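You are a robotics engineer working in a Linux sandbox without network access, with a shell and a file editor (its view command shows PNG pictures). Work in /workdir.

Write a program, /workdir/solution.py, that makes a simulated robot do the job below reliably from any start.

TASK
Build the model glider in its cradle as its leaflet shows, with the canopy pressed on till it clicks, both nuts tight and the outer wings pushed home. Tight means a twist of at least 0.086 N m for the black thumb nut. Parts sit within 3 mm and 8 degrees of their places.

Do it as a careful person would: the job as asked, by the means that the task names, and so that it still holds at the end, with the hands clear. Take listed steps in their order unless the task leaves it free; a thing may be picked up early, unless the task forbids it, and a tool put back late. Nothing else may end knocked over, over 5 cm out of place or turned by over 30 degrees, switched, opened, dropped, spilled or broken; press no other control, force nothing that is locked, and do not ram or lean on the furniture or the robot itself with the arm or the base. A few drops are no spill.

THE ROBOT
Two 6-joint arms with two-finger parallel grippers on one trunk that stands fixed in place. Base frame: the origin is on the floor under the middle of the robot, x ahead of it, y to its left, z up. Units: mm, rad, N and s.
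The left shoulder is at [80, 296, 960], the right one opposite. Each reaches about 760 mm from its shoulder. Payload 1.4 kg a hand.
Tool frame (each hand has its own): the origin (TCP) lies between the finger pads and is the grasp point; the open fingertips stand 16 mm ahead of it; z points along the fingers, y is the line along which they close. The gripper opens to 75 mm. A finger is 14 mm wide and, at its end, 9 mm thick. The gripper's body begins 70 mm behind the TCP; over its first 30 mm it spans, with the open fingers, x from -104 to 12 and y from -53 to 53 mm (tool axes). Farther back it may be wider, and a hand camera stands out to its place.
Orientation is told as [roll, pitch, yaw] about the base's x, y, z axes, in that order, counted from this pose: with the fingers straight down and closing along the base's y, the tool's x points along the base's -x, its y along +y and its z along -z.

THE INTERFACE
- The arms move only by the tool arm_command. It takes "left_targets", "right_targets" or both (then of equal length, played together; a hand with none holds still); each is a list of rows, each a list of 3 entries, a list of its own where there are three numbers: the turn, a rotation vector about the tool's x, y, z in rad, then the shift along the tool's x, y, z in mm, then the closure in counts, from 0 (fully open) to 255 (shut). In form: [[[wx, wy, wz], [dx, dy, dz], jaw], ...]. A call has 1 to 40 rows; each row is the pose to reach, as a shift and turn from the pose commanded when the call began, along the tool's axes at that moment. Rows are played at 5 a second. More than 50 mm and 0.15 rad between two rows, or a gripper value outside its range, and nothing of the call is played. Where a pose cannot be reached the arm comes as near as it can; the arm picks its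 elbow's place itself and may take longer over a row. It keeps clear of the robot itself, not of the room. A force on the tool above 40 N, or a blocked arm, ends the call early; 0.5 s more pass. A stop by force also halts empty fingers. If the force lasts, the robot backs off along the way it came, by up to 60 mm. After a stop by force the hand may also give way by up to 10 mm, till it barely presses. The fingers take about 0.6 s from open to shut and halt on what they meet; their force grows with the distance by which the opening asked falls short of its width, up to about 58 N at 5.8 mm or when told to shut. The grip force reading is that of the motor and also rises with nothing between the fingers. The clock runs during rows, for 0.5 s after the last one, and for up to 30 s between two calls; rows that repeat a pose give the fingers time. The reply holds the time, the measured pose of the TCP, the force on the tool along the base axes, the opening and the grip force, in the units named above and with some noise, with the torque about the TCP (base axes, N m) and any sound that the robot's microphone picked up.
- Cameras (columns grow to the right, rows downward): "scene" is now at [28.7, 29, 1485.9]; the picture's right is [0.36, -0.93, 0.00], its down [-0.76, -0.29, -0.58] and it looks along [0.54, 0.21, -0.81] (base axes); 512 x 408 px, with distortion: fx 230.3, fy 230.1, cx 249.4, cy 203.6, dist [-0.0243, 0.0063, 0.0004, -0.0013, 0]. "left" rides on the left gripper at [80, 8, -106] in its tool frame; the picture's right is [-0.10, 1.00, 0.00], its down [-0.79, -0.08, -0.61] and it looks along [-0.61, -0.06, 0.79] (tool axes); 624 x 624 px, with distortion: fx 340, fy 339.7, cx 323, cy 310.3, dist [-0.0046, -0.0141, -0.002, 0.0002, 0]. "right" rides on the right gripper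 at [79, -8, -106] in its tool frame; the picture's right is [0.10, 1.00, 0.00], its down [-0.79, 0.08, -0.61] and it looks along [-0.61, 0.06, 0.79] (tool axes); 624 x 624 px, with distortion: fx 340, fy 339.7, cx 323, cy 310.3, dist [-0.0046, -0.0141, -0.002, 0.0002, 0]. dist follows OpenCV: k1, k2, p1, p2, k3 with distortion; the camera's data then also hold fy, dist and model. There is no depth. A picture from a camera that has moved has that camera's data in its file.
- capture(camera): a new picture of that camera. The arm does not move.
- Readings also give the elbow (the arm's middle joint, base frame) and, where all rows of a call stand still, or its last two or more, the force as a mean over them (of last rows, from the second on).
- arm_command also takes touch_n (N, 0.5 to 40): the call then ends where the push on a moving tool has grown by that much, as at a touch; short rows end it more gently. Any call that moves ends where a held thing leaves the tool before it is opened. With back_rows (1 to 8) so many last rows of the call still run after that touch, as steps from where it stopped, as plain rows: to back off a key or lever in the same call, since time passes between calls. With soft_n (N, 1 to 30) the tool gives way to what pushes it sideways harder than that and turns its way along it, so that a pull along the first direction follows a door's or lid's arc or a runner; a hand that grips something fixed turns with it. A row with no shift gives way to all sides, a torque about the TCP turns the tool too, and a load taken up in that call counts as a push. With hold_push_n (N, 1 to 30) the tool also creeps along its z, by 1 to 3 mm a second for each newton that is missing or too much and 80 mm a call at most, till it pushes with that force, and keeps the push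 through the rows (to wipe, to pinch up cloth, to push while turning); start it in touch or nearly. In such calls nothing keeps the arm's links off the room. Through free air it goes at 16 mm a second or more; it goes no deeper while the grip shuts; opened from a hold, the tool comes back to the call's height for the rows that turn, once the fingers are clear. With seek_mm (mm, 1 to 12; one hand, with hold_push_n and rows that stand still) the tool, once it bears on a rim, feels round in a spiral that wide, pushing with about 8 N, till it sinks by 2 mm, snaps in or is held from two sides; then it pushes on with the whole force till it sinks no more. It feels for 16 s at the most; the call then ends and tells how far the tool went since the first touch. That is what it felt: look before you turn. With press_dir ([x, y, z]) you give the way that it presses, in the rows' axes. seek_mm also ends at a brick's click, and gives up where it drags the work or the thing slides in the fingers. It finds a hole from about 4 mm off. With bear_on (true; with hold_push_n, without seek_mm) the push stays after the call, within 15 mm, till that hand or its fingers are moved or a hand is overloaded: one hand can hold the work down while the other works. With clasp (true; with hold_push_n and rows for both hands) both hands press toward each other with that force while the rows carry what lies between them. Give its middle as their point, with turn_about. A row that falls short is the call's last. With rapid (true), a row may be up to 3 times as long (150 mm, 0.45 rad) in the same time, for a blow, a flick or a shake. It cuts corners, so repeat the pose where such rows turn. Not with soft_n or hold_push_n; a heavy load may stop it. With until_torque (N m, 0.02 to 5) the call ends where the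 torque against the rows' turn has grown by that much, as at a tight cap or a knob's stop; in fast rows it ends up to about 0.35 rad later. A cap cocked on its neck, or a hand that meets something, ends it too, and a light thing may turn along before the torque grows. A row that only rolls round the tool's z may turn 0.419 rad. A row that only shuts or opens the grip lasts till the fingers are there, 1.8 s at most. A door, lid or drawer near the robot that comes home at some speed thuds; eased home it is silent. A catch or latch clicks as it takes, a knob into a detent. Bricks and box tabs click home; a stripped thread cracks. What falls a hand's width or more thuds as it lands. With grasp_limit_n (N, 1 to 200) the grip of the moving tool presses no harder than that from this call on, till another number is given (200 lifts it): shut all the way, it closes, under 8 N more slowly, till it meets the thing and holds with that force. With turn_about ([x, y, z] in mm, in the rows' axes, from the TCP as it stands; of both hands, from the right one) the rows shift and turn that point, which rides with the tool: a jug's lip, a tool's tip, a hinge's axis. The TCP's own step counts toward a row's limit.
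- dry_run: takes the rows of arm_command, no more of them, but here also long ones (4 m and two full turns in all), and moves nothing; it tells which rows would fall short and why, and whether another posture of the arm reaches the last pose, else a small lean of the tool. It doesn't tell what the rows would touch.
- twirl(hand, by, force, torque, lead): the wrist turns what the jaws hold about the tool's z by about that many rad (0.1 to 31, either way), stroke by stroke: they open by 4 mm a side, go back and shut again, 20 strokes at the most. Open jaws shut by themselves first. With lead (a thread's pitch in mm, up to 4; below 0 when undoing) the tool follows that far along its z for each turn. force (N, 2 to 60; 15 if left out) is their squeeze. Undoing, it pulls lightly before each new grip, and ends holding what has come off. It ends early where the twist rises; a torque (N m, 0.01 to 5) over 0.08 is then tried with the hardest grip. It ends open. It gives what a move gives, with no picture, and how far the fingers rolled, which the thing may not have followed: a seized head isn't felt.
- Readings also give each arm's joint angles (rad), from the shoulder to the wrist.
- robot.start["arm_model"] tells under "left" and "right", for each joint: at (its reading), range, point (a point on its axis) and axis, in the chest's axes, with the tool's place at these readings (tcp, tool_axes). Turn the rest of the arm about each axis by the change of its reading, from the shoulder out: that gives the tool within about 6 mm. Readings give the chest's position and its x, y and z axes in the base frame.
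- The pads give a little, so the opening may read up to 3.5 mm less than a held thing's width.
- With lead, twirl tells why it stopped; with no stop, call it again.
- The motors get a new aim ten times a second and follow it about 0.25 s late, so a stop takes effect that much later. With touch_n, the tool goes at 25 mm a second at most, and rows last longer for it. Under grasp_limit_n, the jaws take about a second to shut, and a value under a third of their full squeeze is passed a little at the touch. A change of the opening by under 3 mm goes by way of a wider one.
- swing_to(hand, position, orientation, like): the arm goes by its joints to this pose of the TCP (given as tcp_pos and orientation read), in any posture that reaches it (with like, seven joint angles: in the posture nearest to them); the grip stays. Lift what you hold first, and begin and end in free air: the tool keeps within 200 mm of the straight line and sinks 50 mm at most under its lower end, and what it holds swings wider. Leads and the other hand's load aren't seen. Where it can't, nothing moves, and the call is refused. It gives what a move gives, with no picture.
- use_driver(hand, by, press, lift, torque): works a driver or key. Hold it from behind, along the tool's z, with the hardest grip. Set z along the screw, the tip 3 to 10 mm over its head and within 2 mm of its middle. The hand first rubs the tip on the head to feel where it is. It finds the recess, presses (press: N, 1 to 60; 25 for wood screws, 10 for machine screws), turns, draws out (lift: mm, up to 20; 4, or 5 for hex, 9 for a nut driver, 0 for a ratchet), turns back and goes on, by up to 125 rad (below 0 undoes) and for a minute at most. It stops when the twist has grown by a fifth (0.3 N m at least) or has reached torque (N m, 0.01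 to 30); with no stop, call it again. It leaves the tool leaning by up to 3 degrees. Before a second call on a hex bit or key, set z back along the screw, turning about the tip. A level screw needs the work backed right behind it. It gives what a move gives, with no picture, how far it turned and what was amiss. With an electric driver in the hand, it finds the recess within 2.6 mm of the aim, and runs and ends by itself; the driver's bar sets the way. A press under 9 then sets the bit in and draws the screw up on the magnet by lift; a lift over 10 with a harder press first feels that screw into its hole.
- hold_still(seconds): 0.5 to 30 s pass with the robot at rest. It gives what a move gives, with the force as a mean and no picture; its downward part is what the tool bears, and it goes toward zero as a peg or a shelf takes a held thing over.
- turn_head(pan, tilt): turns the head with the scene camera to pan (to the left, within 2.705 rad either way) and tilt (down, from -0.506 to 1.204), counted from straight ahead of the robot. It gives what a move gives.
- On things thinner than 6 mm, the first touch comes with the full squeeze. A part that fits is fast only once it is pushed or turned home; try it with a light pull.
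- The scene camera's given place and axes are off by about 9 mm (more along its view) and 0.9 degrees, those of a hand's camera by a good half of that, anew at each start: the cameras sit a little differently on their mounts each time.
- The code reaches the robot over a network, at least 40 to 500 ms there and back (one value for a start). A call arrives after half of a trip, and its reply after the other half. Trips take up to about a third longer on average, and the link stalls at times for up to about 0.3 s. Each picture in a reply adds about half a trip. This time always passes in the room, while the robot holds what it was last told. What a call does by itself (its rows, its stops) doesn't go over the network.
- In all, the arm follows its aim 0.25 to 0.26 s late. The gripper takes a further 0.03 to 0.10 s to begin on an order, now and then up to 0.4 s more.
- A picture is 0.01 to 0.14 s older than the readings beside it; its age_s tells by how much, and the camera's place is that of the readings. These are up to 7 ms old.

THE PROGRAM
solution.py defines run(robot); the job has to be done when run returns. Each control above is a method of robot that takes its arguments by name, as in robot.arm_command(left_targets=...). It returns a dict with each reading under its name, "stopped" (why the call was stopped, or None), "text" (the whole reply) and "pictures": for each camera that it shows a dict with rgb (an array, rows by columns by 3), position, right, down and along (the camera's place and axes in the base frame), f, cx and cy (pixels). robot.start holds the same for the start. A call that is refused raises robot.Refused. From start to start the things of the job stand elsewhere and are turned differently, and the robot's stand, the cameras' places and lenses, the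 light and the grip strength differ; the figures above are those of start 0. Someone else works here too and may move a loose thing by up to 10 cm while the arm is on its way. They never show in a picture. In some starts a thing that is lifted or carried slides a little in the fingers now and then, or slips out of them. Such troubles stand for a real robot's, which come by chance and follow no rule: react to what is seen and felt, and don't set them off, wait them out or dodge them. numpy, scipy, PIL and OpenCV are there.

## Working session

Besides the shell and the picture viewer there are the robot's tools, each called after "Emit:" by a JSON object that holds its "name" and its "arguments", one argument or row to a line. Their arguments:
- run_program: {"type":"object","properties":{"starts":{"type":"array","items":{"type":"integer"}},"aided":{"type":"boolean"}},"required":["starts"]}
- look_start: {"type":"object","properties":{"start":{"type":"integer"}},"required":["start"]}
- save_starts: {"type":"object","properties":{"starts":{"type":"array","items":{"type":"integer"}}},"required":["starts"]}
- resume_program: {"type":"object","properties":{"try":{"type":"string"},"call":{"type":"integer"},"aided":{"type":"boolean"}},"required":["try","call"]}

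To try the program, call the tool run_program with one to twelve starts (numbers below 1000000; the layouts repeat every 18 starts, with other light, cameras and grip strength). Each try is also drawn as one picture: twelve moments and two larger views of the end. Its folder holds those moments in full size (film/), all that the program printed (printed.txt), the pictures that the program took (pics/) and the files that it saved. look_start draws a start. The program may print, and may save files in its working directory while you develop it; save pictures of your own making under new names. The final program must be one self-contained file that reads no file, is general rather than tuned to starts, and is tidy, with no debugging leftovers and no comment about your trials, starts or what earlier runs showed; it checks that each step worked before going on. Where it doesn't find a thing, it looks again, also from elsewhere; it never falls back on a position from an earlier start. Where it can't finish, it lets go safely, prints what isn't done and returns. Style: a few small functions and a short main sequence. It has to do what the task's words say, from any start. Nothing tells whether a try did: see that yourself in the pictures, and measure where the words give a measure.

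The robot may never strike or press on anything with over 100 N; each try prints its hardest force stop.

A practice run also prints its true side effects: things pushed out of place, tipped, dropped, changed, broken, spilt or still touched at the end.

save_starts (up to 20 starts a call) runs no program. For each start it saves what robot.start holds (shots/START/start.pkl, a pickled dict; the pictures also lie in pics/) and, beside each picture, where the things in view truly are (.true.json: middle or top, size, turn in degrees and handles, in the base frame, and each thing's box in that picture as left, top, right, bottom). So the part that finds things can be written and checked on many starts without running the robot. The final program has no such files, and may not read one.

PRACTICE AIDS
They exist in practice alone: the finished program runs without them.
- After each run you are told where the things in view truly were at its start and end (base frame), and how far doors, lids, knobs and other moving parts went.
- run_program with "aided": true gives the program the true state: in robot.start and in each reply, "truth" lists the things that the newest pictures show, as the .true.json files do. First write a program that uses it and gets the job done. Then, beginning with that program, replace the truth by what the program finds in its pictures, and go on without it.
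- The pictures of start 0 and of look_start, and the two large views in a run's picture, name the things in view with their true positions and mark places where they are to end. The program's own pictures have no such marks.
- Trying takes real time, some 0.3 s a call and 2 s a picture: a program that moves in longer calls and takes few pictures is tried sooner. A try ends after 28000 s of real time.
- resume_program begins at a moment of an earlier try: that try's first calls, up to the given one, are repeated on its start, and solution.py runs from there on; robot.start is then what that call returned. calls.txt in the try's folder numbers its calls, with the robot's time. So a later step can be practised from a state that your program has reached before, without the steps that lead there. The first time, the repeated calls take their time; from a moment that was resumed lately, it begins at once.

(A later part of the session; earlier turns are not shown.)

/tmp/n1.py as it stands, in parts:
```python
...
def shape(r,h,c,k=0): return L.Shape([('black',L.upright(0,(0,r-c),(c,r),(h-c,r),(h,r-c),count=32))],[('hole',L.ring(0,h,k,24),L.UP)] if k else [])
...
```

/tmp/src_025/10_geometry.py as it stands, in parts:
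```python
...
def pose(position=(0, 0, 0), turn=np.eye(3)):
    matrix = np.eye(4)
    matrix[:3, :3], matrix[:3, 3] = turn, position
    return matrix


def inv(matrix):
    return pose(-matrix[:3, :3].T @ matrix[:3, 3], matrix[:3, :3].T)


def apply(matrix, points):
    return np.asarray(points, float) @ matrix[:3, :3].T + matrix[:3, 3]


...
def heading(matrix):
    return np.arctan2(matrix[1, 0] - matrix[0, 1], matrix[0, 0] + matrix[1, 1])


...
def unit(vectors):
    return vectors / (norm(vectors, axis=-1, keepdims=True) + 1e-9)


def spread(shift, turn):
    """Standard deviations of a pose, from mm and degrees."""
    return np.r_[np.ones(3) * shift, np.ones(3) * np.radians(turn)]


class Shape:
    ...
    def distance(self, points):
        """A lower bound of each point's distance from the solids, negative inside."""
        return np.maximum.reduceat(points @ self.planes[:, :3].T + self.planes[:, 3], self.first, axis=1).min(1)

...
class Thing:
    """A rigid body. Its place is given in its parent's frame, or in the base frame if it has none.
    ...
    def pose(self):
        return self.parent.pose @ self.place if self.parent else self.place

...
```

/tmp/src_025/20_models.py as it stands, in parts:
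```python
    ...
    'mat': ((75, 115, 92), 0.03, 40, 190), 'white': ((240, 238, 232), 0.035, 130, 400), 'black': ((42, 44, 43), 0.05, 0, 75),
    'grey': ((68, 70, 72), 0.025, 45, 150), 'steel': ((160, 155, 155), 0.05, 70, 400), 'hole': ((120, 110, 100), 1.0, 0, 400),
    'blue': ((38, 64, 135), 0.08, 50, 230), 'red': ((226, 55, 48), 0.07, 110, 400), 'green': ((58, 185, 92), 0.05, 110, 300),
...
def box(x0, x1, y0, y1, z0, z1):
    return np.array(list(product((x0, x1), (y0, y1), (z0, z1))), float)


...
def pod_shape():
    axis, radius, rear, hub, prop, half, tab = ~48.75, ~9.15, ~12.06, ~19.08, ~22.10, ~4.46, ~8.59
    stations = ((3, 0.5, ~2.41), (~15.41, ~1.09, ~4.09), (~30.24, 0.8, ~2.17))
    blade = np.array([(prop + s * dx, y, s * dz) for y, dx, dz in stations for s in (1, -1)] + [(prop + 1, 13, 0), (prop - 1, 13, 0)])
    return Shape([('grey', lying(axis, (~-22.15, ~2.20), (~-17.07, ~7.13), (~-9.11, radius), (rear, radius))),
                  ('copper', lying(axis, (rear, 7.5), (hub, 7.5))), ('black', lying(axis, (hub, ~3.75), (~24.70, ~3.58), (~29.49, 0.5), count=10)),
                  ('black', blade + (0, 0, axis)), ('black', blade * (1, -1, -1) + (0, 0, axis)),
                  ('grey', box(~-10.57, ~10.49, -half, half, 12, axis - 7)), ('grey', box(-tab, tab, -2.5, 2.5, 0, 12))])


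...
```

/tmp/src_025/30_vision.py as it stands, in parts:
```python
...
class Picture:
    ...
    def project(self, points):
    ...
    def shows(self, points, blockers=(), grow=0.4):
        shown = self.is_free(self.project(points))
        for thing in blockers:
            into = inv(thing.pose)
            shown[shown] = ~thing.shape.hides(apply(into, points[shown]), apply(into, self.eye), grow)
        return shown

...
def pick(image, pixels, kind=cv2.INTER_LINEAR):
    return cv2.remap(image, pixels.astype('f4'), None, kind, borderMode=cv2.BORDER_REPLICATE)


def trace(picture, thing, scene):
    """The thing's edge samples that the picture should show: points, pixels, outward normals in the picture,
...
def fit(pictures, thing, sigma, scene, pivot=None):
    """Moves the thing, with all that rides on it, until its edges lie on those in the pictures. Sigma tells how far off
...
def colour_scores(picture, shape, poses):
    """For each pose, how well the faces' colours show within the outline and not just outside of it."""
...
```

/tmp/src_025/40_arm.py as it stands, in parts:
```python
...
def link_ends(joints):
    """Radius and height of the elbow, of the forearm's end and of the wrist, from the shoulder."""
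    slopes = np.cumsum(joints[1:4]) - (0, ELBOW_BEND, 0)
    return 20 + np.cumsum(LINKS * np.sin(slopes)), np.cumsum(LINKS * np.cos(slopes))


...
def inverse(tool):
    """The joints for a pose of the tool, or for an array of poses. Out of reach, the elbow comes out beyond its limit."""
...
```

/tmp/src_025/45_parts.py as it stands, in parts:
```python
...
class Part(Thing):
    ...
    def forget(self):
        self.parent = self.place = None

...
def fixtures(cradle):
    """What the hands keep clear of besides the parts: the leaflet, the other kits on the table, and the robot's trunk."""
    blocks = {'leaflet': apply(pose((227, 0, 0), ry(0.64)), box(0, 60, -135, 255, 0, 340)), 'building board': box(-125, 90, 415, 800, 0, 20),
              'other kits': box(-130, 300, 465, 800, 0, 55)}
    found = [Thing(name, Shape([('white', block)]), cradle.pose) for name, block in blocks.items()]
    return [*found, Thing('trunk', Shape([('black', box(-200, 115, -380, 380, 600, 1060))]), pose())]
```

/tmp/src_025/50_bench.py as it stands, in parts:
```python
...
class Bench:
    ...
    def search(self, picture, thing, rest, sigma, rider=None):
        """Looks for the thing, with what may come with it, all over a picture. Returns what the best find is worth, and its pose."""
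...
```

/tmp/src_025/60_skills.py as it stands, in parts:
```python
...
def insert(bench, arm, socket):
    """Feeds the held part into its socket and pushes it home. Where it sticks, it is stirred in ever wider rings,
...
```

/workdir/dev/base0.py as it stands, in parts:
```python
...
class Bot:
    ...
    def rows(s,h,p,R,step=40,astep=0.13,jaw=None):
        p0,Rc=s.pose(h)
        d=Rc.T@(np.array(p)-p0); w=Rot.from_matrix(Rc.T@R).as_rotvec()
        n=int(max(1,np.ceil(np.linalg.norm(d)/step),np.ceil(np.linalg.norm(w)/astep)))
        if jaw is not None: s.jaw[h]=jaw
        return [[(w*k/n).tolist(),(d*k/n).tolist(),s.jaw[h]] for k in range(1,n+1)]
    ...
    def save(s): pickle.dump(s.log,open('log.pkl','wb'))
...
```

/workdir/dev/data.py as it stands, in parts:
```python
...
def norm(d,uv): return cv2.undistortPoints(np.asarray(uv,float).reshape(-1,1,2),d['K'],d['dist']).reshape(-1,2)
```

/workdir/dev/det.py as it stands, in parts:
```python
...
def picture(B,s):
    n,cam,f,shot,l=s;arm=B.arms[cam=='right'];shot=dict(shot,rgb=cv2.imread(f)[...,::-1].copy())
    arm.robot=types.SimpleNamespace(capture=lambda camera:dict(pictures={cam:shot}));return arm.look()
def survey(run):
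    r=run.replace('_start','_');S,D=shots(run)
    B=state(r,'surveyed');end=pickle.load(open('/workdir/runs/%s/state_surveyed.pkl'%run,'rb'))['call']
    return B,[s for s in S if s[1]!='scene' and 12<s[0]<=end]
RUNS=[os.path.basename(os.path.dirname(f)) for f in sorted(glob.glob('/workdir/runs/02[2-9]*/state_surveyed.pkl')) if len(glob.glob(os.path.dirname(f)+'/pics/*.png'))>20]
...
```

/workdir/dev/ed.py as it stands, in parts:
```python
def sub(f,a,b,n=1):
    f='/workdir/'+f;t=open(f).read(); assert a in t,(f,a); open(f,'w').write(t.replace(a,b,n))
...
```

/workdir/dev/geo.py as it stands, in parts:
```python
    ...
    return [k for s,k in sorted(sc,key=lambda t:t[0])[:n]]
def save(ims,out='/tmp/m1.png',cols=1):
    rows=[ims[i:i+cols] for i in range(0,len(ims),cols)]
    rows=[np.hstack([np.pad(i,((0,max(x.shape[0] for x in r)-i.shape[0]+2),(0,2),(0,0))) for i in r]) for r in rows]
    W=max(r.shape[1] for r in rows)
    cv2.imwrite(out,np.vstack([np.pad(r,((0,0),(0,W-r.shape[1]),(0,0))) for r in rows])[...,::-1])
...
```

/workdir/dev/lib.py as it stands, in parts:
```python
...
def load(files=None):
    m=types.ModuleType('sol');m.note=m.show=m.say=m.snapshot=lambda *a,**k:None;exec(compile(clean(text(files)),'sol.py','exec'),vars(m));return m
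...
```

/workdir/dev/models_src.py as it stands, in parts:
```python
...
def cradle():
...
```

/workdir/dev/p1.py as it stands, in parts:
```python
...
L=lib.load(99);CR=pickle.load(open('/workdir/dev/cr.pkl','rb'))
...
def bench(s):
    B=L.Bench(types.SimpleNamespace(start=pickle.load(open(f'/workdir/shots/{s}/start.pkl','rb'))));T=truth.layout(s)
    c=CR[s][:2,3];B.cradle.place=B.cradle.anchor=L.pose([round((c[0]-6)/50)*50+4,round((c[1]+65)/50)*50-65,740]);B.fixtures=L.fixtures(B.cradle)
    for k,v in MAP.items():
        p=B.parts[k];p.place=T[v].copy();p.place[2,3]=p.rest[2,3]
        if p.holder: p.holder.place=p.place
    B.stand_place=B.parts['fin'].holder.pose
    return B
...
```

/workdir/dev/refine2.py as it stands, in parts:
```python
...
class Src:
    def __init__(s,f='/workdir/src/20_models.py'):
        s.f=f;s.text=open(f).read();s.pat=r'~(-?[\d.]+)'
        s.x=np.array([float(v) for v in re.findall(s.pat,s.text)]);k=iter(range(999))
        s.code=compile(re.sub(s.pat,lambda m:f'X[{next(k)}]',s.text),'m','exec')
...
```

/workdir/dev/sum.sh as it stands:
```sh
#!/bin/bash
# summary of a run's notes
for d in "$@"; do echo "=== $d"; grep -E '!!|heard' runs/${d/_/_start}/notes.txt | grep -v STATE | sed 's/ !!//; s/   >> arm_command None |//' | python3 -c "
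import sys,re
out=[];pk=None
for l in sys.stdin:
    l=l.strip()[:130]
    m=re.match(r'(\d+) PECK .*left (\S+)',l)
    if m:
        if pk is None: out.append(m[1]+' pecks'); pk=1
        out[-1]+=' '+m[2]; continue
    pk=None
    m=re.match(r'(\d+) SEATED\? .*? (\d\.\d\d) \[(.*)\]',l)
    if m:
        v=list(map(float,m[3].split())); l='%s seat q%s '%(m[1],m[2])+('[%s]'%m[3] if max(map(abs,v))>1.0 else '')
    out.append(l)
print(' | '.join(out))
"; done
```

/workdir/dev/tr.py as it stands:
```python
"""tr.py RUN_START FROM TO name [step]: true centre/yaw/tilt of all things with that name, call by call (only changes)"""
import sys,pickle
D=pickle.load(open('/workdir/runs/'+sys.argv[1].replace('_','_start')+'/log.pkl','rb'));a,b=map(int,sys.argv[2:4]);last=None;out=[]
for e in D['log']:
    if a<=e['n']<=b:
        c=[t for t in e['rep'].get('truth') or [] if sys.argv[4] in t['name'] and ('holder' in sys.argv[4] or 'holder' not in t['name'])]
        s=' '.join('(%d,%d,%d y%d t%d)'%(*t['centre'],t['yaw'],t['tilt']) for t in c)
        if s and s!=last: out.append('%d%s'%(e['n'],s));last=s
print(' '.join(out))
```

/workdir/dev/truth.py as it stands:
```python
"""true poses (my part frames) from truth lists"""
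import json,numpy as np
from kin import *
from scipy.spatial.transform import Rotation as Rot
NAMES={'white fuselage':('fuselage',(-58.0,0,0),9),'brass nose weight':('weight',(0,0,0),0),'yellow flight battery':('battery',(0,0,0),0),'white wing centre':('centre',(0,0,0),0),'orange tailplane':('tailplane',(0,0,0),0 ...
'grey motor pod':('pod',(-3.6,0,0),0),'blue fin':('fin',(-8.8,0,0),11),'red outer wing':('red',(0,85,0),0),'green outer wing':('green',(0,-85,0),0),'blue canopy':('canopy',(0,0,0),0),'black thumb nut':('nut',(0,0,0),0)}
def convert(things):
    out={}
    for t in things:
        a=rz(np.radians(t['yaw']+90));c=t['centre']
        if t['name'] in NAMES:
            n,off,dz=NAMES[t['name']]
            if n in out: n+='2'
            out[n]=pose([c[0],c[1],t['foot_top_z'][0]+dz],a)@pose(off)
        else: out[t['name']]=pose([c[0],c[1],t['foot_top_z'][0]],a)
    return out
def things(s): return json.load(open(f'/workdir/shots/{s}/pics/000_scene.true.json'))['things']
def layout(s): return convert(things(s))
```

```bash
cd /workdir; export OMP_NUM_THREADS=1; cat > dev/pods.py <<'E'
"""survey pictures (pickled small) with the true place of each loose part -> /tmp/sv.pkl"""
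import sys; sys.path.insert(0,'/workdir/dev')
from det import *
import truth
OUT=[]
for run in RUNS:
    B,S=survey(run);s=int(run.split('start')[1]);B0=bench(s%18);shift=B.cradle.anchor@L.inv(B0.cradle.anchor)
    for sh in S[-9 if len(S)<24 else -14:]:
        p=picture(B,sh);OUT.append(dict(run=run,n=sh[0],file=sh[2],shot=sh[3],camera=p.camera,free=np.packbits(p.free),cradle=B.cradle.anchor,true={k:shift@q.place for k,q in B0.parts.items()}))
pickle.dump(OUT,open('/workdir/dev/sv.pkl','wb'));print(len(RUNS),len(OUT))
E
python3 dev/pods.py; cat > /tmp/s2.py <<'E'
import sys; sys.path.insert(0,'/workdir/dev')
from det import *
SV=pickle.load(open('/workdir/dev/sv.pkl','rb'));B=bench(0);pod=B.parts['pod'];sh=pod.shape;rows={}
for e in SV[::2]:
    p=logs.picture(L,e);B.cradle.place=e['cradle'];t=L.Thing('pod',sh,e['true']['pod'])
    if p.shows(L.apply(t.pose,sh.skin),[B.cradle]).mean()<.8 or np.linalg.norm(t.middle-p.eye)>480: continue
    for sc in (1,.5): q=L.fit([p],t,L.spread((4,4,1),(.3,.3,5))*sc,[t,B.cradle])
    P=L.apply(t.pose,sh.skin);n=sh.skin_normal@t.pose[:3,:3].T;m=(sh.skin_colour=='grey')&(sh.distance(sh.skin)>-.2)&((L.unit(p.eye-P)*n).sum(1)>.4)&p.shows(P,[B.cradle,t],-.3)
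    uv=p.project(P[m])[None];ti=L.pick(p.tint,uv)[0];li=np.exp(L.pick(p.light,uv)[0])-10;top=sh.skin[m][:,2]>42
    rows.setdefault(e['run'][-2:]+('l' if 'left' in e['file'] else 'r'),[]).append([q,L.colour_scores(p,sh,t.pose[None])[0],*(np.median(ti[top],0)-1/3)*100,*np.percentile(li[top],[10,90]),*(np.median(ti[~top],0)-1/3)*100,np.median(li[~top])])
for k,v in rows.items(): print(k,len(v),'q%.2f c%.2f top %4.1f %4.1f %4.1f L%3.0f-%3.0f pylon %4.1f %4.1f %4.1f L%.0f'%tuple(np.nanmean(v,0)))
E
python3 /tmp/s2.py 2>/dev/null
```

```text
33 347
18l 2 q0.61 c0.45 top -1.1  0.5  0.4 L 90-119 pylon -2.2  2.6 -0.6 L48
19r 1 q0.63 c0.30 top -0.9  0.7  0.3 L 65-182 pylon -1.7  2.4 -0.7 L59
19l 2 q0.69 c0.36 top -1.0  0.4  0.5 L101-145 pylon -2.5  2.5 -0.1 L57
21l 1 q0.59 c0.35 top -1.9  1.1  0.7 L 92-146 pylon  nan  nan  nan Lnan
26l 2 q0.68 c0.40 top -0.7  0.2  0.5 L 99-136 pylon -2.0  1.8  0.1 L69
28r 1 q0.59 c0.15 top  0.3 -0.0 -0.8 L 74-154 pylon  1.2  1.8 -3.1 L48
28l 1 q0.69 c0.39 top -0.4  0.3 -0.0 L116-143 pylon -1.2  1.4 -0.3 L46
32l 1 q0.64 c0.49 top -1.1  0.7  0.3 L120-167 pylon -2.8  1.8  0.9 L81
23l 3 q0.63 c0.41 top -0.9  0.6  0.3 L 91-154 pylon -2.2  1.9  0.3 L64
23r 1 q0.67 c0.34 top -0.7  0.8 -0.1 L 80-164 pylon -2.0  2.4 -0.4 L65
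25l 2 q0.70 c0.55 top -0.6  0.5  0.0 L104-139 pylon -2.3  2.1  0.1 L64
31l 1 q0.61 c0.39 top -0.5  0.0  0.4 L 74-166 pylon -1.8  1.8 -0.1 L51
31r 1 q0.65 c0.29 top -0.4  0.2  0.1 L 78-121 pylon  1.1  1.4 -2.4 L44
36l 2 q0.66 c0.40 top -0.6  0.0  0.5 L107-143 pylon -2.6  2.7 -0.4 L49
37l 4 q0.61 c0.35 top -1.4  0.6  0.7 L 95-138 pylon -2.2  2.7 -0.6 L50
37r 1 q0.61 c0.33 top -0.7  0.1  0.7 L 55-176 pylon -1.1  2.2 -1.0 L54
39l 1 q0.61 c0.36 top -1.4  0.8  0.6 L 81-133 pylon -3.0  2.2  0.6 L65
44l 1 q0.69 c0.44 top -0.9  0.3  0.6 L 88-158 pylon -2.2  2.2  0.0 L55
54l 3 q0.59 c0.41 top -1.1  0.4  0.6 L 98-128 pylon -1.6  2.2 -0.5 L49
55r 1 q0.69 c0.28 top -0.9  0.9  0.3 L 57-168 pylon -1.0  2.3 -1.3 L56
55l 3 q0.68 c0.32 top -1.6  0.8  0.7 L 96-128 pylon -2.9  3.0 -0.2 L48
57l 1 q0.63 c0.50 top -0.9  0.3  0.5 L101-129 pylon  nan  nan  nan Lnan
59r 1 q0.64 c0.37 top -0.5 -0.4  0.9 L108-162 pylon -0.7  1.7 -0.4 L49
59l 2 q0.62 c0.45 top -0.4 -0.2  0.6 L116-155 pylon -1.9  1.3  0.5 L66
62l 1 q0.71 c0.43 top -0.9  0.3  0.6 L 90-156 pylon -2.5  2.2  0.3 L56
67r 2 q0.64 c0.32 top -0.5  0.3  0.2 L 70-154 pylon  0.7  1.9 -2.6 L57
67l 1 q0.41 c0.46 top -0.4  0.2  0.2 L 77-142 pylon -1.9  1.7  0.1 L54
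71l 3 q0.65 c0.60 top -0.2 -0.1  0.3 L 93-132 pylon -1.5  0.7  0.7 L65
72r 1 q0.63 c0.23 top -0.7 -0.1  0.7 L 79-156 pylon  4.4  0.7 -5.0 L47
72l 3 q0.57 c0.41 top -0.8  0.3  0.4 L101-129 pylon -2.7  2.9 -0.3 L54
74l 2 q0.64 c0.40 top -0.2 -0.0  0.2 L101-134 pylon -2.2  1.4  0.7 L57
75l 1 q0.63 c0.35 top -1.8  1.0  0.8 L 92-148 pylon  nan  nan  nan Lnan
76r 1 q0.67 c0.28 top -0.7  0.4  0.2 L105-182 pylon -2.3  2.2 -0.1 L72
76l 1 q0.63 c0.33 top -1.0  0.5  0.4 L122-144 pylon -2.8  2.9 -0.2 L48
78l 2 q0.59 c0.39 top -0.5  0.3  0.2 L 98-133 pylon -1.5  2.5 -0.8 L41
78r 1 q0.56 c0.10 top -0.0  0.1 -0.2 L 76-160 pylon  4.5  1.1 -5.3 L52
80l 2 q0.43 c0.39 top -0.9  0.5  0.2 L 81-115 pylon -1.8  1.6  0.2 L62
81l 2 q0.64 c0.42 top -0.4  0.4 -0.0 L 95-119 pylon -2.0  2.3 -0.3 L61
81r 1 q0.61 c0.47 top -0.2  0.3 -0.2 L103-164 pylon -1.5  2.0 -0.6 L56
83l 1 q0.71 c0.33 top -1.3  0.8  0.4 L110-175 pylon -2.5  1.9  0.6 L74
83r 1 q0.64 c0.32 top -1.5  1.1  0.4 L 77-148 pylon -2.9  2.9 -0.1 L71
85r 2 q0.61 c0.22 top  0.7 -0.3 -0.5 L 84-150 pylon  2.9  1.3 -4.1 L50
85l 1 q0.65 c0.39 top -0.9  0.5  0.4 L 73-171 pylon -2.4  2.2  0.2 L57
87r 2 q0.66 c0.21 top -1.7  1.4  0.2 L104-175 pylon -3.3  2.8  0.4 L82
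87l 2 q0.63 c0.35 top -0.7  0.5  0.2 L118-153 pylon -2.7  2.5  0.1 L52
88r 1 q0.73 c0.31 top -1.4  0.7  0.7 L105-141 pylon -1.7  2.5 -0.7 L48
88l 2 q0.54 c0.36 top -1.3  0.6  0.8 L 83-146 pylon -2.4  1.3  1.0 L53
89l 3 q0.66 c0.55 top -1.0  0.6  0.4 L100-132 pylon -2.3  1.4  0.8 L71
```

```bash
cd /workdir; export OMP_NUM_THREADS=1; cat > dev/ev.py <<'E'
"""ev.py part: search() on the saved survey pictures"""
import sys; sys.path.insert(0,'/workdir/dev')
from det import *
from multiprocessing import Pool
SV=pickle.load(open('/workdir/dev/sv.pkl','rb'));B=bench(0)
for q in B.parts.values():
    q.forget()
    if q.holder: q.holder.place=None
def one(a):
    k,name=a;e=SV[k];p=logs.picture(L,e);B.cradle.place=e['cradle'];B.fixtures=L.fixtures(B.cradle);part=B.parts[name];T=e['true'][name]
    mid=L.apply(T,part.shape.middle);shown=p.shows(L.apply(T,part.shape.skin),[B.cradle]).mean()
    w,where=B.search(p,part,part.upright,L.spread((4,4,1),(.3,.3,5)));w*=part.dullness
    err=np.inf if where is None else min(np.linalg.norm(L.apply(where,part.shape.middle)-L.apply(e['true'][n],part.shape.middle)) for n in e['true'] if n==name or n[-3:]==name[-3:]=='nut')
    turn=0 if where is None or len(part.turns)>1 else abs(L.heading(L.inv(T)@where))
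    if where is not None: w*=np.interp(np.linalg.norm(where[:3,3]-p.eye),(400,550),(1,.7))
    return k,shown,np.linalg.norm(mid-p.eye),w,err,turn
if __name__=='__main__':
  for name in sys.argv[1].split(','):
    t0=time.time();R=np.array(Pool(2).map(one,[(k,name) for k in range(0,len(SV),int(sys.argv[2]))]));np.save('/tmp/ev.npy',R)
    vis=(R[:,1]>.8)&(R[:,2]<450);ok=(R[:,4]<12)&(R[:,5]<.3);P=lambda v:np.percentile(v,[0,10,50,90,100]).round(2) if len(v) else ''
    print(name,'visible',vis.sum(),'found',(vis&ok).sum(),P(R[vis&ok,3]),'| wrong turn',np.sort(R[(R[:,4]<12)&~ok,3])[::-1][:6].round(2),'| false',np.sort(R[R[:,4]>=12,3])[::-1][:8].round(2),'%.0fs'%(time.time()-t0))
E
python3 dev/ev.py pod 2; python3 - <<'E'
import sys; sys.path.insert(0,'/workdir/dev')
from ed import *
sub('src/20_models.py',"'grey': ((68, 70, 72), 0.025, 45, 150),","'grey': ((107, 111, 111), 0.025, 60, 200), 'slate': ((54, 60, 54), 0.05, 30, 95),")
sub('src/20_models.py',"('grey', box(~-10.57, ~10.49, -half, half, 12, axis - 7)), ('grey', box(-tab","('slate', box(~-10.57, ~10.49, -half, half, 12, axis - 7)), ('slate', box(-tab")
E
grep -n "'grey'" src/*.py | cut -c1-100; python3 dev/ev.py pod 2
```

```text
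pod visible 75 found 37 [0.69 0.85 1.08 1.19 1.25] | wrong turn [0.66 0.66 0.65 0.63 0.6  0.57] | false [0.84 0.67 0.62 0.62 0.61 0.61 0.6  0.6 ] 79s
src/20_models.py:6:    'grey': ((107, 111, 111), 0.025, 60, 200), 'slate': ((54, 60, 54), 0.05, 30, 
src/20_models.py:105:    return Shape([('grey', lying(axis, (~-22.15, ~2.20), (~-17.07, ~7.13), (~-9
pod visible 75 found 60 [0.71 1.02 1.16 1.26 1.36] | wrong turn [0.8  0.79 0.74 0.7  0.7  0.7 ] | false [1.   0.93 0.8  0.79 0.7  0.66 0.64 0.63] 94s
```

```bash
cd /workdir; export OMP_NUM_THREADS=1; cat > dev/evshow.py <<'E'
import sys; sys.path.insert(0,'/workdir/dev')
from ev import *
from geo import save
R=np.load('/tmp/ev.npy');name=sys.argv[1];part=B.parts[name];ok=(R[:,4]<12)&(R[:,5]<.3);vis=(R[:,1]>.8)&(R[:,2]<450);ims=[]
bad=R[~ok];bad=bad[np.argsort(-bad[:,3])][:8];miss=R[vis&~ok][:16]
for r in [*bad,*miss]:
    e=SV[int(r[0])];p=logs.picture(L,e);B.cradle.place=e['cradle'];B.fixtures=L.fixtures(B.cradle);w,where=B.search(p,part,part.upright,L.spread((4,4,1),(.3,.3,5)))
    T=where if len(ims)<len(bad) else e['true'][name];im=p.rgb.astype('u1');uv=p.project(L.apply(T,part.shape.middle));im=cv2.getRectSubPix(im,(100,100),tuple(map(float,uv)));im=cv2.resize(im,(200,200),interpolation=cv2.INTER_CUBIC)
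    if where is not None:
        t=L.Thing(name,part.shape,where)
        for u in ((L.trace(p,t,[t])[1]-uv+50)*2).round().astype(int):
            if 0<=u.min() and u.max()<200: im[u[1],u[0]]=(255,0,255)
    im=im[::-1,::-1].copy();cv2.putText(im,'%s %d w%.2f e%.0f t%.1f'%(e['run'][-2:],e['n'],r[3],min(r[4],999),r[5]),(2,12),0,.45,(255,255,0));ims.append(im)
save(ims,'/tmp/m1.png',8)
E
python3 dev/evshow.py pod
```

```text
(no output)
```

View /tmp/m1.png

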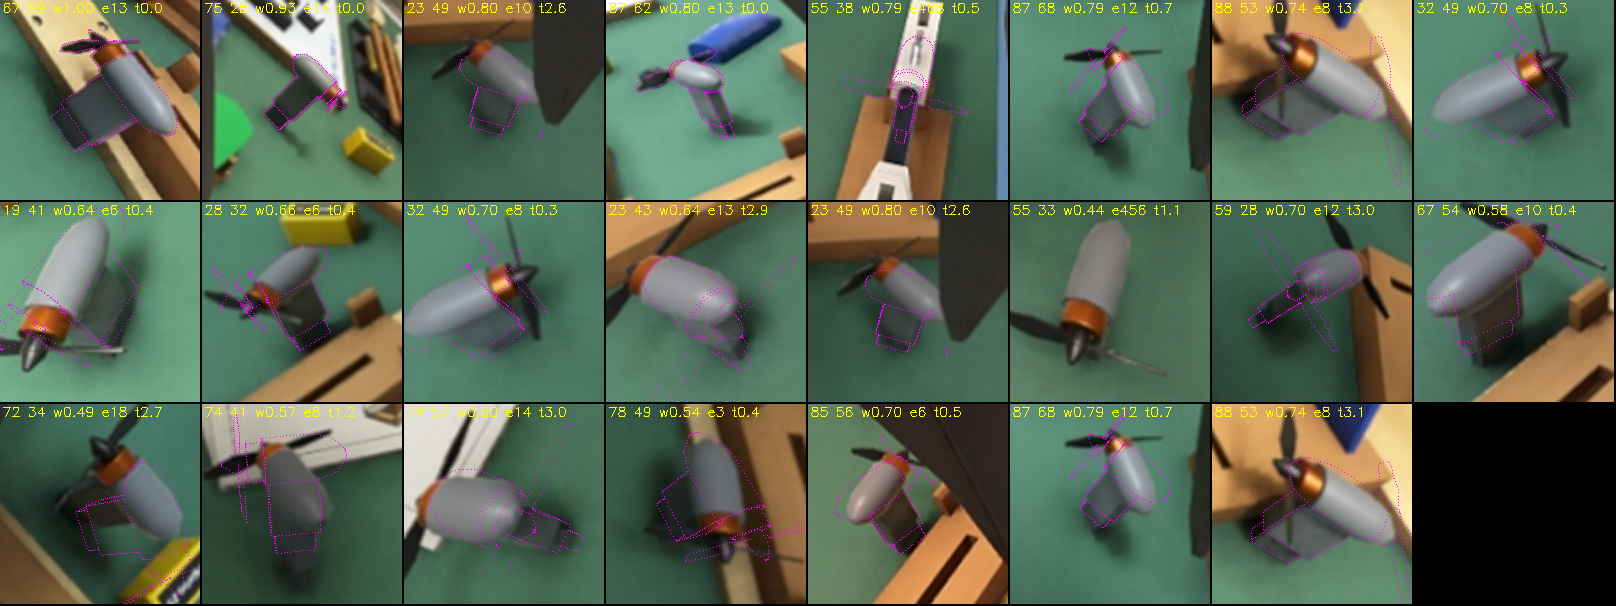

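```bash
cd /workdir; cat > dev/yaw.py <<'E'
"""yaw.py name RUN_START...: true yaw of a plate relative to the fuselage, at changes, with the step that was going on"""
import sys,pickle,re
for r in sys.argv[2:]:
    d='/workdir/runs/'+r.replace('_','_start');D=pickle.load(open(d+'/log.pkl','rb'));N=[l.split() for l in open(d+'/notes.txt') if l[:1].isdigit()]
    marks={int(l[0]):(' '.join(l[2:4])[:7] if l[1]=='PLAN' else 'T'+l[2][:3] if l[1]=='turned' and l[3] in '123' else l[1]) for l in N if l[1] in('PLAN','stroke') or l[1]=='turned' and l[3]!='0'};out=[];last=None;on=False
    for e in D['log']:
        c=[t for t in e['rep'].get('truth') or [] if sys.argv[1] in t['name'] and 'holder' not in t['name'] and t['centre'][2]>800 and t['centre'][2]<823]
        on=on or bool(c)
        if on and e['n'] in marks: out.append('<%s>'%marks[e['n']])
        if c and c[0]['yaw']!=last: last=c[0]['yaw'];out.append('%d'%(last+90))
    print(r,' '.join(out))
E
python3 dev/yaw.py "wing centre" 025_76 025_78 025_81 025_88 024_55 024_59 024_67 024_71 024_60 024_62 | cut -c1-420; dev/sum.sh 025_88 | sed 's/PLAN /\n/g' | grep -E "^weight" | cut -c1-420; python3 dev/tr.py 025_88 160 370 weight | cut -c1-700; grep -c "left the tool" runs/025_*/notes.txt | tr '\n' ' '; python3 dev/fits.py -400 025_88:794:fin 025_88:798:fin 025_88:219 024_60:838-842
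```

```text
025_76 0 <wing nu> -1 <stroke> 0 -1 -2 -3 -2 -3 -2 <T6.2> <T6.2> <T6.4> <T6.5> <T6.5> <turned> <tail nu> <stroke> <T5.9> <T6.0> <T6.0> <turned> <fin lef> <pod lef> <green w> <red win>
025_78 1 <wing nu> <stroke> 0 -1 <T4.2> -3 -1 0 -1 -2 <T6.0> <T6.1> <T6.1> <turned> <tail nu> <stroke> <T6.0> <T6.0> <T6.0> <turned> <fin lef> <fin lef>
025_81 0 <wing nu> <stroke> -1 0 -1 0 -1 0 -1 0 -1 0 -1 0 <T6.0> <T6.1> <T6.1> <turned> <tail nu> <stroke> <T5.9> <T6.0> <T6.0> <T6.0> <turned> <fin lef> <pod lef> <green w> <red win>
025_88 0 <wing nu> -1 <stroke> 0 1 0 <T6.0> 1 <T6.1> <T6.1> <turned> <tail nu> 0 1 0 <stroke> 1 0 1 0 1 0 1 0 1 0 1 0 1 0 1 0 1 0 <T6.0> 1 <T6.0> <T6.0> <turned> <fin rig> 0 1
024_55 0 <wing nu> <wing nu> <wing nu> <stroke> -1 0 -1 0 -1 2 1 3 2 1 2 1 3 2 <T6.0> <T6.1> <T6.1> <turned> <tail nu> <stroke> <stroke> <T6.0> <T6.0> <T6.1> <turned> <fin lef> <pod lef> <green w> <red win>
024_59 0 <wing nu> <stroke> -1 0 -1 0 1 0 1 0 1 0 1 0 <T6.0> <T6.0> <T6.0> <turned> <tail nu> <stroke> <T6.0> <T6.1> <T6.1> <turned> <fin lef> <pod lef> <green w> <red win>
024_67 0 <wing nu> <stroke> -1 0 -1 0 -1 0 -1 0 <T6.0> <T6.1> <T6.1> <turned> <tail nu> <stroke> <T6.4> <T6.4> <T6.4> <turned> <fin lef> <pod lef> <pod lef> <green w> <red win>
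024_71 0 <wing nu> <stroke> 1 0 1 2 3 2 3 2 3 2 3 2 3 <T6.0> <T6.0> <T6.1> <turned> <tail nu> <stroke> 2 3 2 3 2 3 2 3 2 3 2 3 2 3 2 3 2 3 2 3 2 3 2 3 2 <T6.0> 3 <T6.1> <T6.1> <turned> <fin rig> <pod lef> 2 3 <green w> <red win> 2 3
024_60 0 <wing nu> -1 0 <stroke> -1 0 -1 0 -1 0 -1 0 -1 0 -1 0 -1 <T6.0> <T6.0> <T6.0> <turned> <tail nu> <stroke> <T6.2> <T6.3> <T6.3> <turned> <fin lef> <pod lef>
024_62 0 <wing nu> <wing nu> <stroke> -1 -3 -2 0 -1 0 -1 0 -1 0 -1 0 -1 <T6.0> <T6.0> <T6.1> <turned> <tail nu> <tail nu> <stroke> <stroke> <stroke> <stroke> <stroke> <stroke> <T5.3> <T5.4> <T5.4> <turned> <fin lef>
weight right 2.2 [-1 2 33 -5 -9 -60] | 174 TROUBLE weight the weight lies elsewhere | 174 
weight left 1.8 [3 -2 34 26 -7 147] | 177 TROUBLE weight the weight lies elsewhere | 177 
weight left 3.6 [-2 4 34 -13 -23 -59] | 197 pecks 20.9 17.1 12.4 | 203 TROUBLE weight the left arm was stopped: out of reach | 216 
weight left 5.1 [-4 4 33 -14 -33 -43] | 235 pecks 20.4 15.4 11.0 6.1 1.8 | 245 TROUBLE weight the left arm was stopped: out of reach | 259 
weight left 4.2 [-3 5 33 -18 -32 -58] | 276 pecks 19.0 16.1 12.9 10.6 7.2 | 286 TROUBLE weight the left arm was stopped: out of reach | 300 STOPOVER weight left 4.6 [496.2 221.8 742.3 0.0 0.0 1.3] | 326 
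weight left 1.8 [0 4 34 -16 -16 -89] | 347 pecks 19.0 15.9 12.5 7.1 2.9 0.3 -0.0 -0.0 | 367 seat q0.67  | 367 
160(377,37,752 y100 t0) 174(415,75,752 y101 t0) 175(434,94,752 y103 t0) 188(434,93,752 y103 t0) 189(430,95,756 y103 t1) 190(432,94,781 y103 t0) 192(290,-20,848 y106 t2) 194(291,-19,848 y106 t4) 195(290,-19,821 y106 t4) 196(291,-20,820 y106 t4) 198(291,-22,815 y106 t5) 200(291,-21,810 y106 t4) 202(291,-20,804 y105 t12) 204(290,-19,810 y105 t12) 205(289,-19,834 y105 t12) 206(430,94,784 y102 t12) 207(429,94,784 y102 t12) 208(430,95,753 y102 t11) 209(432,94,753 y102 t12) 210(435,93,753 y102 t12) 212(438,92,752 y102 t0) 226(438,92,752 y102 t2) 227(434,95,757 y103 t1) 228(438,93,782 y103 t1) 230(293,-18,847 y91 t1) 232(292,-18,847 y91 t1) 233(292,-18,822 y91 t1) 234(291,-19,818 y91 t1) 236(292,-20
runs/025_start72/notes.txt:0 runs/025_start74/notes.txt:0 runs/025_start75/notes.txt:0 runs/025_start76/notes.txt:0 runs/025_start78/notes.txt:0 runs/025_start80/notes.txt:0 runs/025_start81/notes.txt:0 runs/025_start83/notes.txt:0 runs/025_start85/notes.txt:0 runs/025_start87/notes.txt:0 runs/025_start88/notes.txt:0 runs/025_start89/notes.txt:0 
```

View /tmp/m1.png

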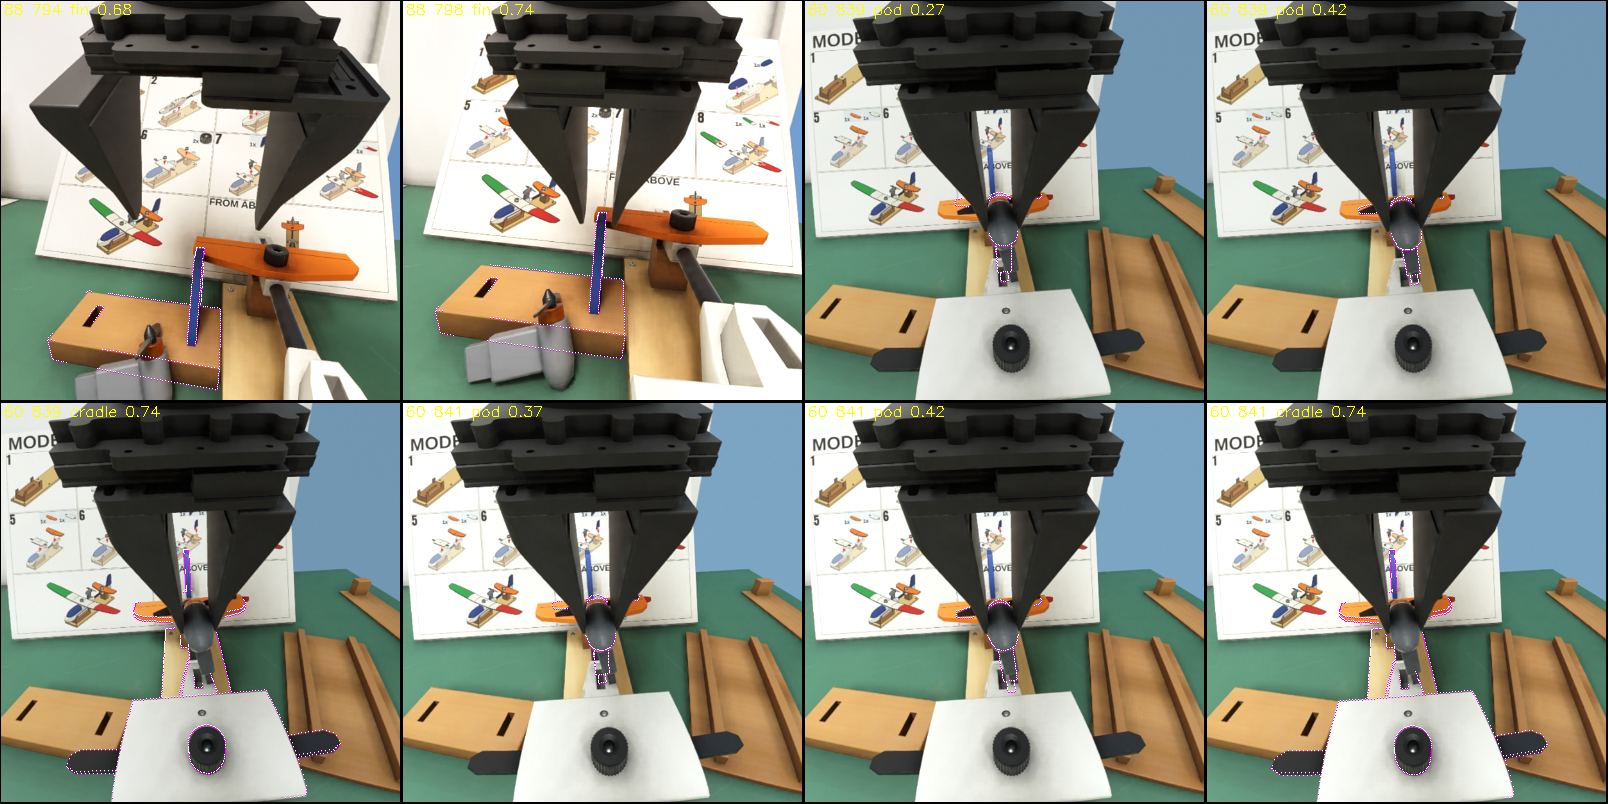

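```bash
cd /workdir; python3 - <<'E'
import pickle
for r,a,b in (('025_start76',465,575),('025_start78',494,600)):
    D=pickle.load(open('runs/%s/log.pkl'%r,'rb'));N={}
    for l in open('runs/%s/notes.txt'%r):
        w=l.split()
        if w and w[0].isdigit() and w[1] in('shut','turned'): N[int(w[0])]=l.strip()[4:75]
    last=None
    for e in D['log']:
        if a<=e['n']<=b:
            c=[t for t in e['rep'].get('truth') or [] if 'wing centre' in t['name']];n=[t for t in e['rep'].get('truth') or [] if 'nut' in t['name'] and t['centre'][2]>820]
            if c and c[0]['yaw']!=last:
                last=c[0]['yaw'];print(r[-2:],e['n'],last+90,n[0]['centre'],N.get(e['n'],'(prev) '+N.get(e['n']-1,'')))
E
sed -n '/^\(19[7-9]\|20[0-3]\) /p' runs/025_start88/notes.txt | grep -v FIT | cut -c1-330
```

```text
76 465 -1.0 [430.0, 30.0, 836.0] (prev) 
76 475 0.0 [430.0, 31.0, 836.0] shut l z847.7 err [-0.5 1.2 -1.5] rot [0.2 0.3 0.1] lag [1.1 0.7 3.2] F
76 476 -1.0 [431.0, 30.0, 836.0] turned 0.73 0 l z846.6 err [-0.7 0.3 -2.6] rot [0.0 -0.0 0.4] lag [0.6 
76 523 -2.0 [431.0, 30.0, 833.0] shut l z844.1 err [-0.6 -0.8 -2.2] rot [-0.0 0.0 -0.2] lag [-0.4 1.5 -2
76 524 -3.0 [431.0, 30.0, 832.0] turned 4.74 0 l z844.1 err [-0.1 3.2 -2.2] rot [0.4 0.3 0.8] lag [-0.1 
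76 528 -2.0 [431.0, 30.0, 832.0] turned 5.10 0 l z844.6 err [-1.0 1.4 -1.6] rot [0.2 0.2 0.8] lag [0.9 -
76 533 -3.0 [431.0, 30.0, 832.0] turned 5.46 0 l z844.3 err [-0.4 1.2 -1.9] rot [0.1 0.2 0.8] lag [0.3 -
76 538 -2.0 [430.0, 31.0, 832.0] shut l z846.1 err [-0.2 0.1 -0.0] rot [0.0 0.1 -0.1] lag [1.1 1.4 -0.2]
78 494 1.0 [431.0, 130.0, 836.0] (prev) 
78 502 0.0 [431.0, 131.0, 836.0] turned 0.37 0 l z847.0 err [-2.1 3.0 -2.1] rot [0.2 0.4 0.3] lag [2.0 -
78 553 -1.0 [431.0, 130.0, 833.0] turned 3.65 0 l z846.2 err [-2.3 3.4 -0.6] rot [0.6 0.4 0.2] lag [2.2 -
78 563 -3.0 [431.0, 130.0, 833.0] turned 4.26 1 l z844.1 err [-4.8 0.6 -2.4] rot [0.4 0.9 43.7] lag [0.0 
78 564 -1.0 [431.0, 130.0, 833.0] (prev) turned 4.26 1 l z844.1 err [-4.8 0.6 -2.4] rot [0.4 0.9 43.7] lag [0.0 
78 568 0.0 [430.0, 130.0, 833.0] shut l z847.1 err [-0.4 0.4 0.6] rot [0.1 0.3 0.2] lag [1.1 0.8 0.7] F 
78 574 -1.0 [431.0, 130.0, 832.0] turned 4.99 0 l z844.5 err [-2.8 2.5 -1.9] rot [0.6 0.6 0.5] lag [2.7 -
78 575 -2.0 [431.0, 130.0, 832.0] (prev) turned 4.99 0 l z844.5 err [-2.8 2.5 -1.9] rot [0.6 0.6 0.5] lag [2.7 -
197 PECK weight [-0.0 0.5 0.0] st 0 left 20.9 !!
198 stir l z839.0 err [0.4 -1.5 -0.8] rot [-0.1 0.1 0.1] lag [-0.6 0.8 0.2] F [1 -1 -0] T [-0.05 0.00 0.01] dj [-2 -4 6 -3 2 -1] w11.8
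199 PECK weight [0.0 -1.0 -0.0] st 0 left 17.1 !!
200 stir l z834.2 err [0.0 -0.1 -1.8] rot [0.2 0.2 0.1] lag [-0.2 -0.6 1.3] F [-0 1 0] T [-0.01 0.03 -0.05] dj [-1 -6 4 -6 0 -2] w11.8
201 PECK weight [-2.5 -0.2 0.0] st 0 left 12.4 !!
202   >> arm_command None | left hand out of reach, approached as far as the arm can: row 11 (row 11: the arm would meet the robot's body; short by 4.0 mm and 0.0 rad)
203 TROUBLE weight the left arm was stopped: out of reach !!
```

```bash
cd /workdir; export OMP_NUM_THREADS=1; cat > /tmp/b1.py <<'E'
import sys; sys.path.insert(0,'/workdir/dev')
import p1,pickle,glob,numpy as np,re
L=p1.L;from scipy.spatial.transform import Rotation as R
ok=[]
for f in sorted(glob.glob('/workdir/runs/0[12]*/log.pkl')):
    try: D=pickle.load(open(f,'rb'))['log']
    except Exception: continue
    for e in D:
        r=e['rep']
        if e['name']!='arm_command': continue
        h=[k for k in e['kw'] if k.endswith('_targets')][0].split('_')[0];side=1 if h=='left' else -1
        T=L.pose(r[h+'_tcp_pos'],R.from_euler('xyz',r[h+'_orientation']).as_matrix()@L.DOWN);j=L.inverse(L.inv(L.pose((60,300*side,960)))@T);w=L.apply(T,-L.WRIST_TO_TCP);m=L.apply(T,(-44,0,-166.35))
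        rad,hh=L.link_ends(j);fa=np.array([60+rad[1]*np.cos(j[0]),300*side+rad[1]*np.sin(j[0]),960+hh[1]])
        row=[*w,*fa,*j]
        if "robot's body" in r['text']: print(f.split('/')[-2][:11],e['n'],h[0],'wrist',w.round(),'fore',fa.round(),j.round(2),re.findall('short by [^ ]*',r['text'])[:1])
        else: ok.append([side,*row])
ok=np.array(ok);print('nearest without complaint')
for k in np.argsort(ok[:,1])[:60:5]: print(ok[k,0],ok[k,1:4].round(),ok[k,4:7].round(),ok[k,7:].round(2))
print('most across');a=ok[:,0]*ok[:,7]
for k in np.argsort(a)[:40:5]: print(ok[k,0],ok[k,1:4].round(),ok[k,4:7].round(),ok[k,7:].round(2))
E
python3 /tmp/b1.py | cut -c1-150
```

```text
025_start88 202 l wrist [209. -24. 990.] fore [ 198.    0. 1059.] [-1.14  0.4   2.02  0.35  0.57  1.07] ['short by 4.0']
025_start88 244 l wrist [218. -28. 987.] fore [ 207.   -5. 1057.] [-1.12  0.43  1.98  0.39  0.54  1.07] ['short by 10.0']
025_start88 285 l wrist [216. -29. 989.] fore [ 206.   -7. 1059.] [-1.13  0.43  1.97  0.4   0.56  1.08] ['short by 7.0']
nearest without complaint
-1.0 [ 137. -573. 1166.] [ 131. -554. 1237.] [-1.3  -0.03  1.79  1.12  0.23  0.2 ]
1.0 [ 211.  534. 1169.] [ 201.  519. 1241.] [ 1.   -0.04  1.79  1.15 -0.08 -0.07]
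1.0 [ 212.  535. 1170.] [ 202.  520. 1241.] [ 1.   -0.04  1.78  1.15 -0.08 -0.07]
1.0 [ 212.  534. 1169.] [ 202.  519. 1241.] [ 0.99 -0.04  1.78  1.16 -0.07 -0.07]
1.0 [ 212.  535. 1172.] [ 202.  519. 1244.] [ 1.   -0.04  1.77  1.15 -0.08 -0.08]
1.0 [ 212.  534. 1169.] [ 202.  518. 1241.] [ 0.99 -0.04  1.79  1.15 -0.08 -0.07]
1.0 [ 213.  534. 1170.] [ 203.  518. 1241.] [ 0.99 -0.04  1.78  1.15 -0.08 -0.07]
1.0 [ 213.  535. 1168.] [ 203.  520. 1240.] [ 0.99 -0.03  1.78  1.15 -0.07 -0.07]
1.0 [ 213.  535. 1170.] [ 203.  520. 1242.] [ 0.99 -0.03  1.77  1.16 -0.07 -0.07]
1.0 [ 213.  534. 1170.] [ 203.  519. 1242.] [ 0.99 -0.04  1.77  1.16 -0.08 -0.07]
1.0 [ 213.  534. 1169.] [ 203.  519. 1241.] [ 0.99 -0.04  1.78  1.15 -0.08 -0.07]
1.0 [ 213.  535. 1169.] [ 204.  520. 1241.] [ 0.99 -0.03  1.78  1.16 -0.08 -0.06]
most across
-1.0 [ 220.  194. 1037.] [ 214.  177. 1109.] [ 1.26  1.05  0.69  1.16 -0.67  0.33]
-1.0 [ 218.  125. 1014.] [ 212.  108. 1086.] [ 1.21  0.72  1.39  0.78 -0.82 -0.23]
-1.0 [ 249.  177. 1038.] [ 245.  167. 1111.] [ 1.19  1.06  0.66  1.26 -0.83 -1.87]
-1.0 [ 258.  187. 1018.] [ 249.  164. 1088.] [ 1.18  1.05  0.77  0.98 -0.8  -0.11]
-1.0 [ 260.  152. 1034.] [ 257.  144. 1107.] [ 1.15  0.94  0.9   1.18 -0.84 -0.97]
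1.0 [ 209.  -24. 1021.] [ 198.    0. 1090.] [-1.14  0.34  1.96  0.47  0.56  1.07]
1.0 [ 214.  -29. 1030.] [ 203.   -6. 1100.] [-1.13  0.35  1.91  0.55  0.56  1.08]
1.0 [215. -29. 990.] [ 205.   -7. 1060.] [-1.13  0.43  1.97  0.41  0.56  1.08]
```

```bash
cd /workdir; python3 - <<'E'
import pickle,glob,re
tot=0
for f in sorted(glob.glob('runs/0[12]*/log.pkl')):
    try: D=pickle.load(open(f,'rb'))['log']
    except Exception: continue
    r=f.split('/')[1];picks=sum(' shut ' in l and l.split()[2][0].isdigit() for l in open(f.replace('log.pkl','notes.txt')));tot+=picks*(r>'021')
    for k,e in enumerate(D):
        if 'left the tool' in (e['rep'].get('stopped') or '') or 'thud' in e['rep']['text']:
            a={(t['name'],i):t for x in D[max(0,k-3):k] for i,t in enumerate(x['rep'].get('truth') or [])};a={}
            for x in D[max(0,k-3):k]:
                for t in x['rep'].get('truth') or []: a[t['name']]=t
            b={t['name']:t for x in D[k:k+4] for t in x['rep'].get('truth') or []}
            m=[(n[-12:],a[n]['centre'],b[n]['centre'],b[n]['tilt']) for n in a if n in b and a[n]['centre'][2]-b[n]['centre'][2]>3 and 'spar' not in n]
            print(r,e['n'],'thud' in e['rep']['text'],m[:1])
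print(tot,'picks since 021')
E
```

```text
016_start14 563 False []
017_start14 528 False []
018_start5 575 False []
018_start5 576 False []
021_start12 1430 False [('d outer wing', [485.0, -204.0, 768.0], [489.0, -202.0, 763.0], 0)]
022_start18 911 True [('ite fuselage', [367.0, 131.0, 781.0], [-56.0, 314.0, 18.0], 90)]
022_start19 712 False [('ge tailplane', [626.0, 72.0, 834.0], [594.0, 107.0, 766.0], 46)]
023_start31 442 False [(' wing centre', [485.0, -206.0, 793.0], [484.0, -141.0, 758.0], 15)]
382 picks since 021
```

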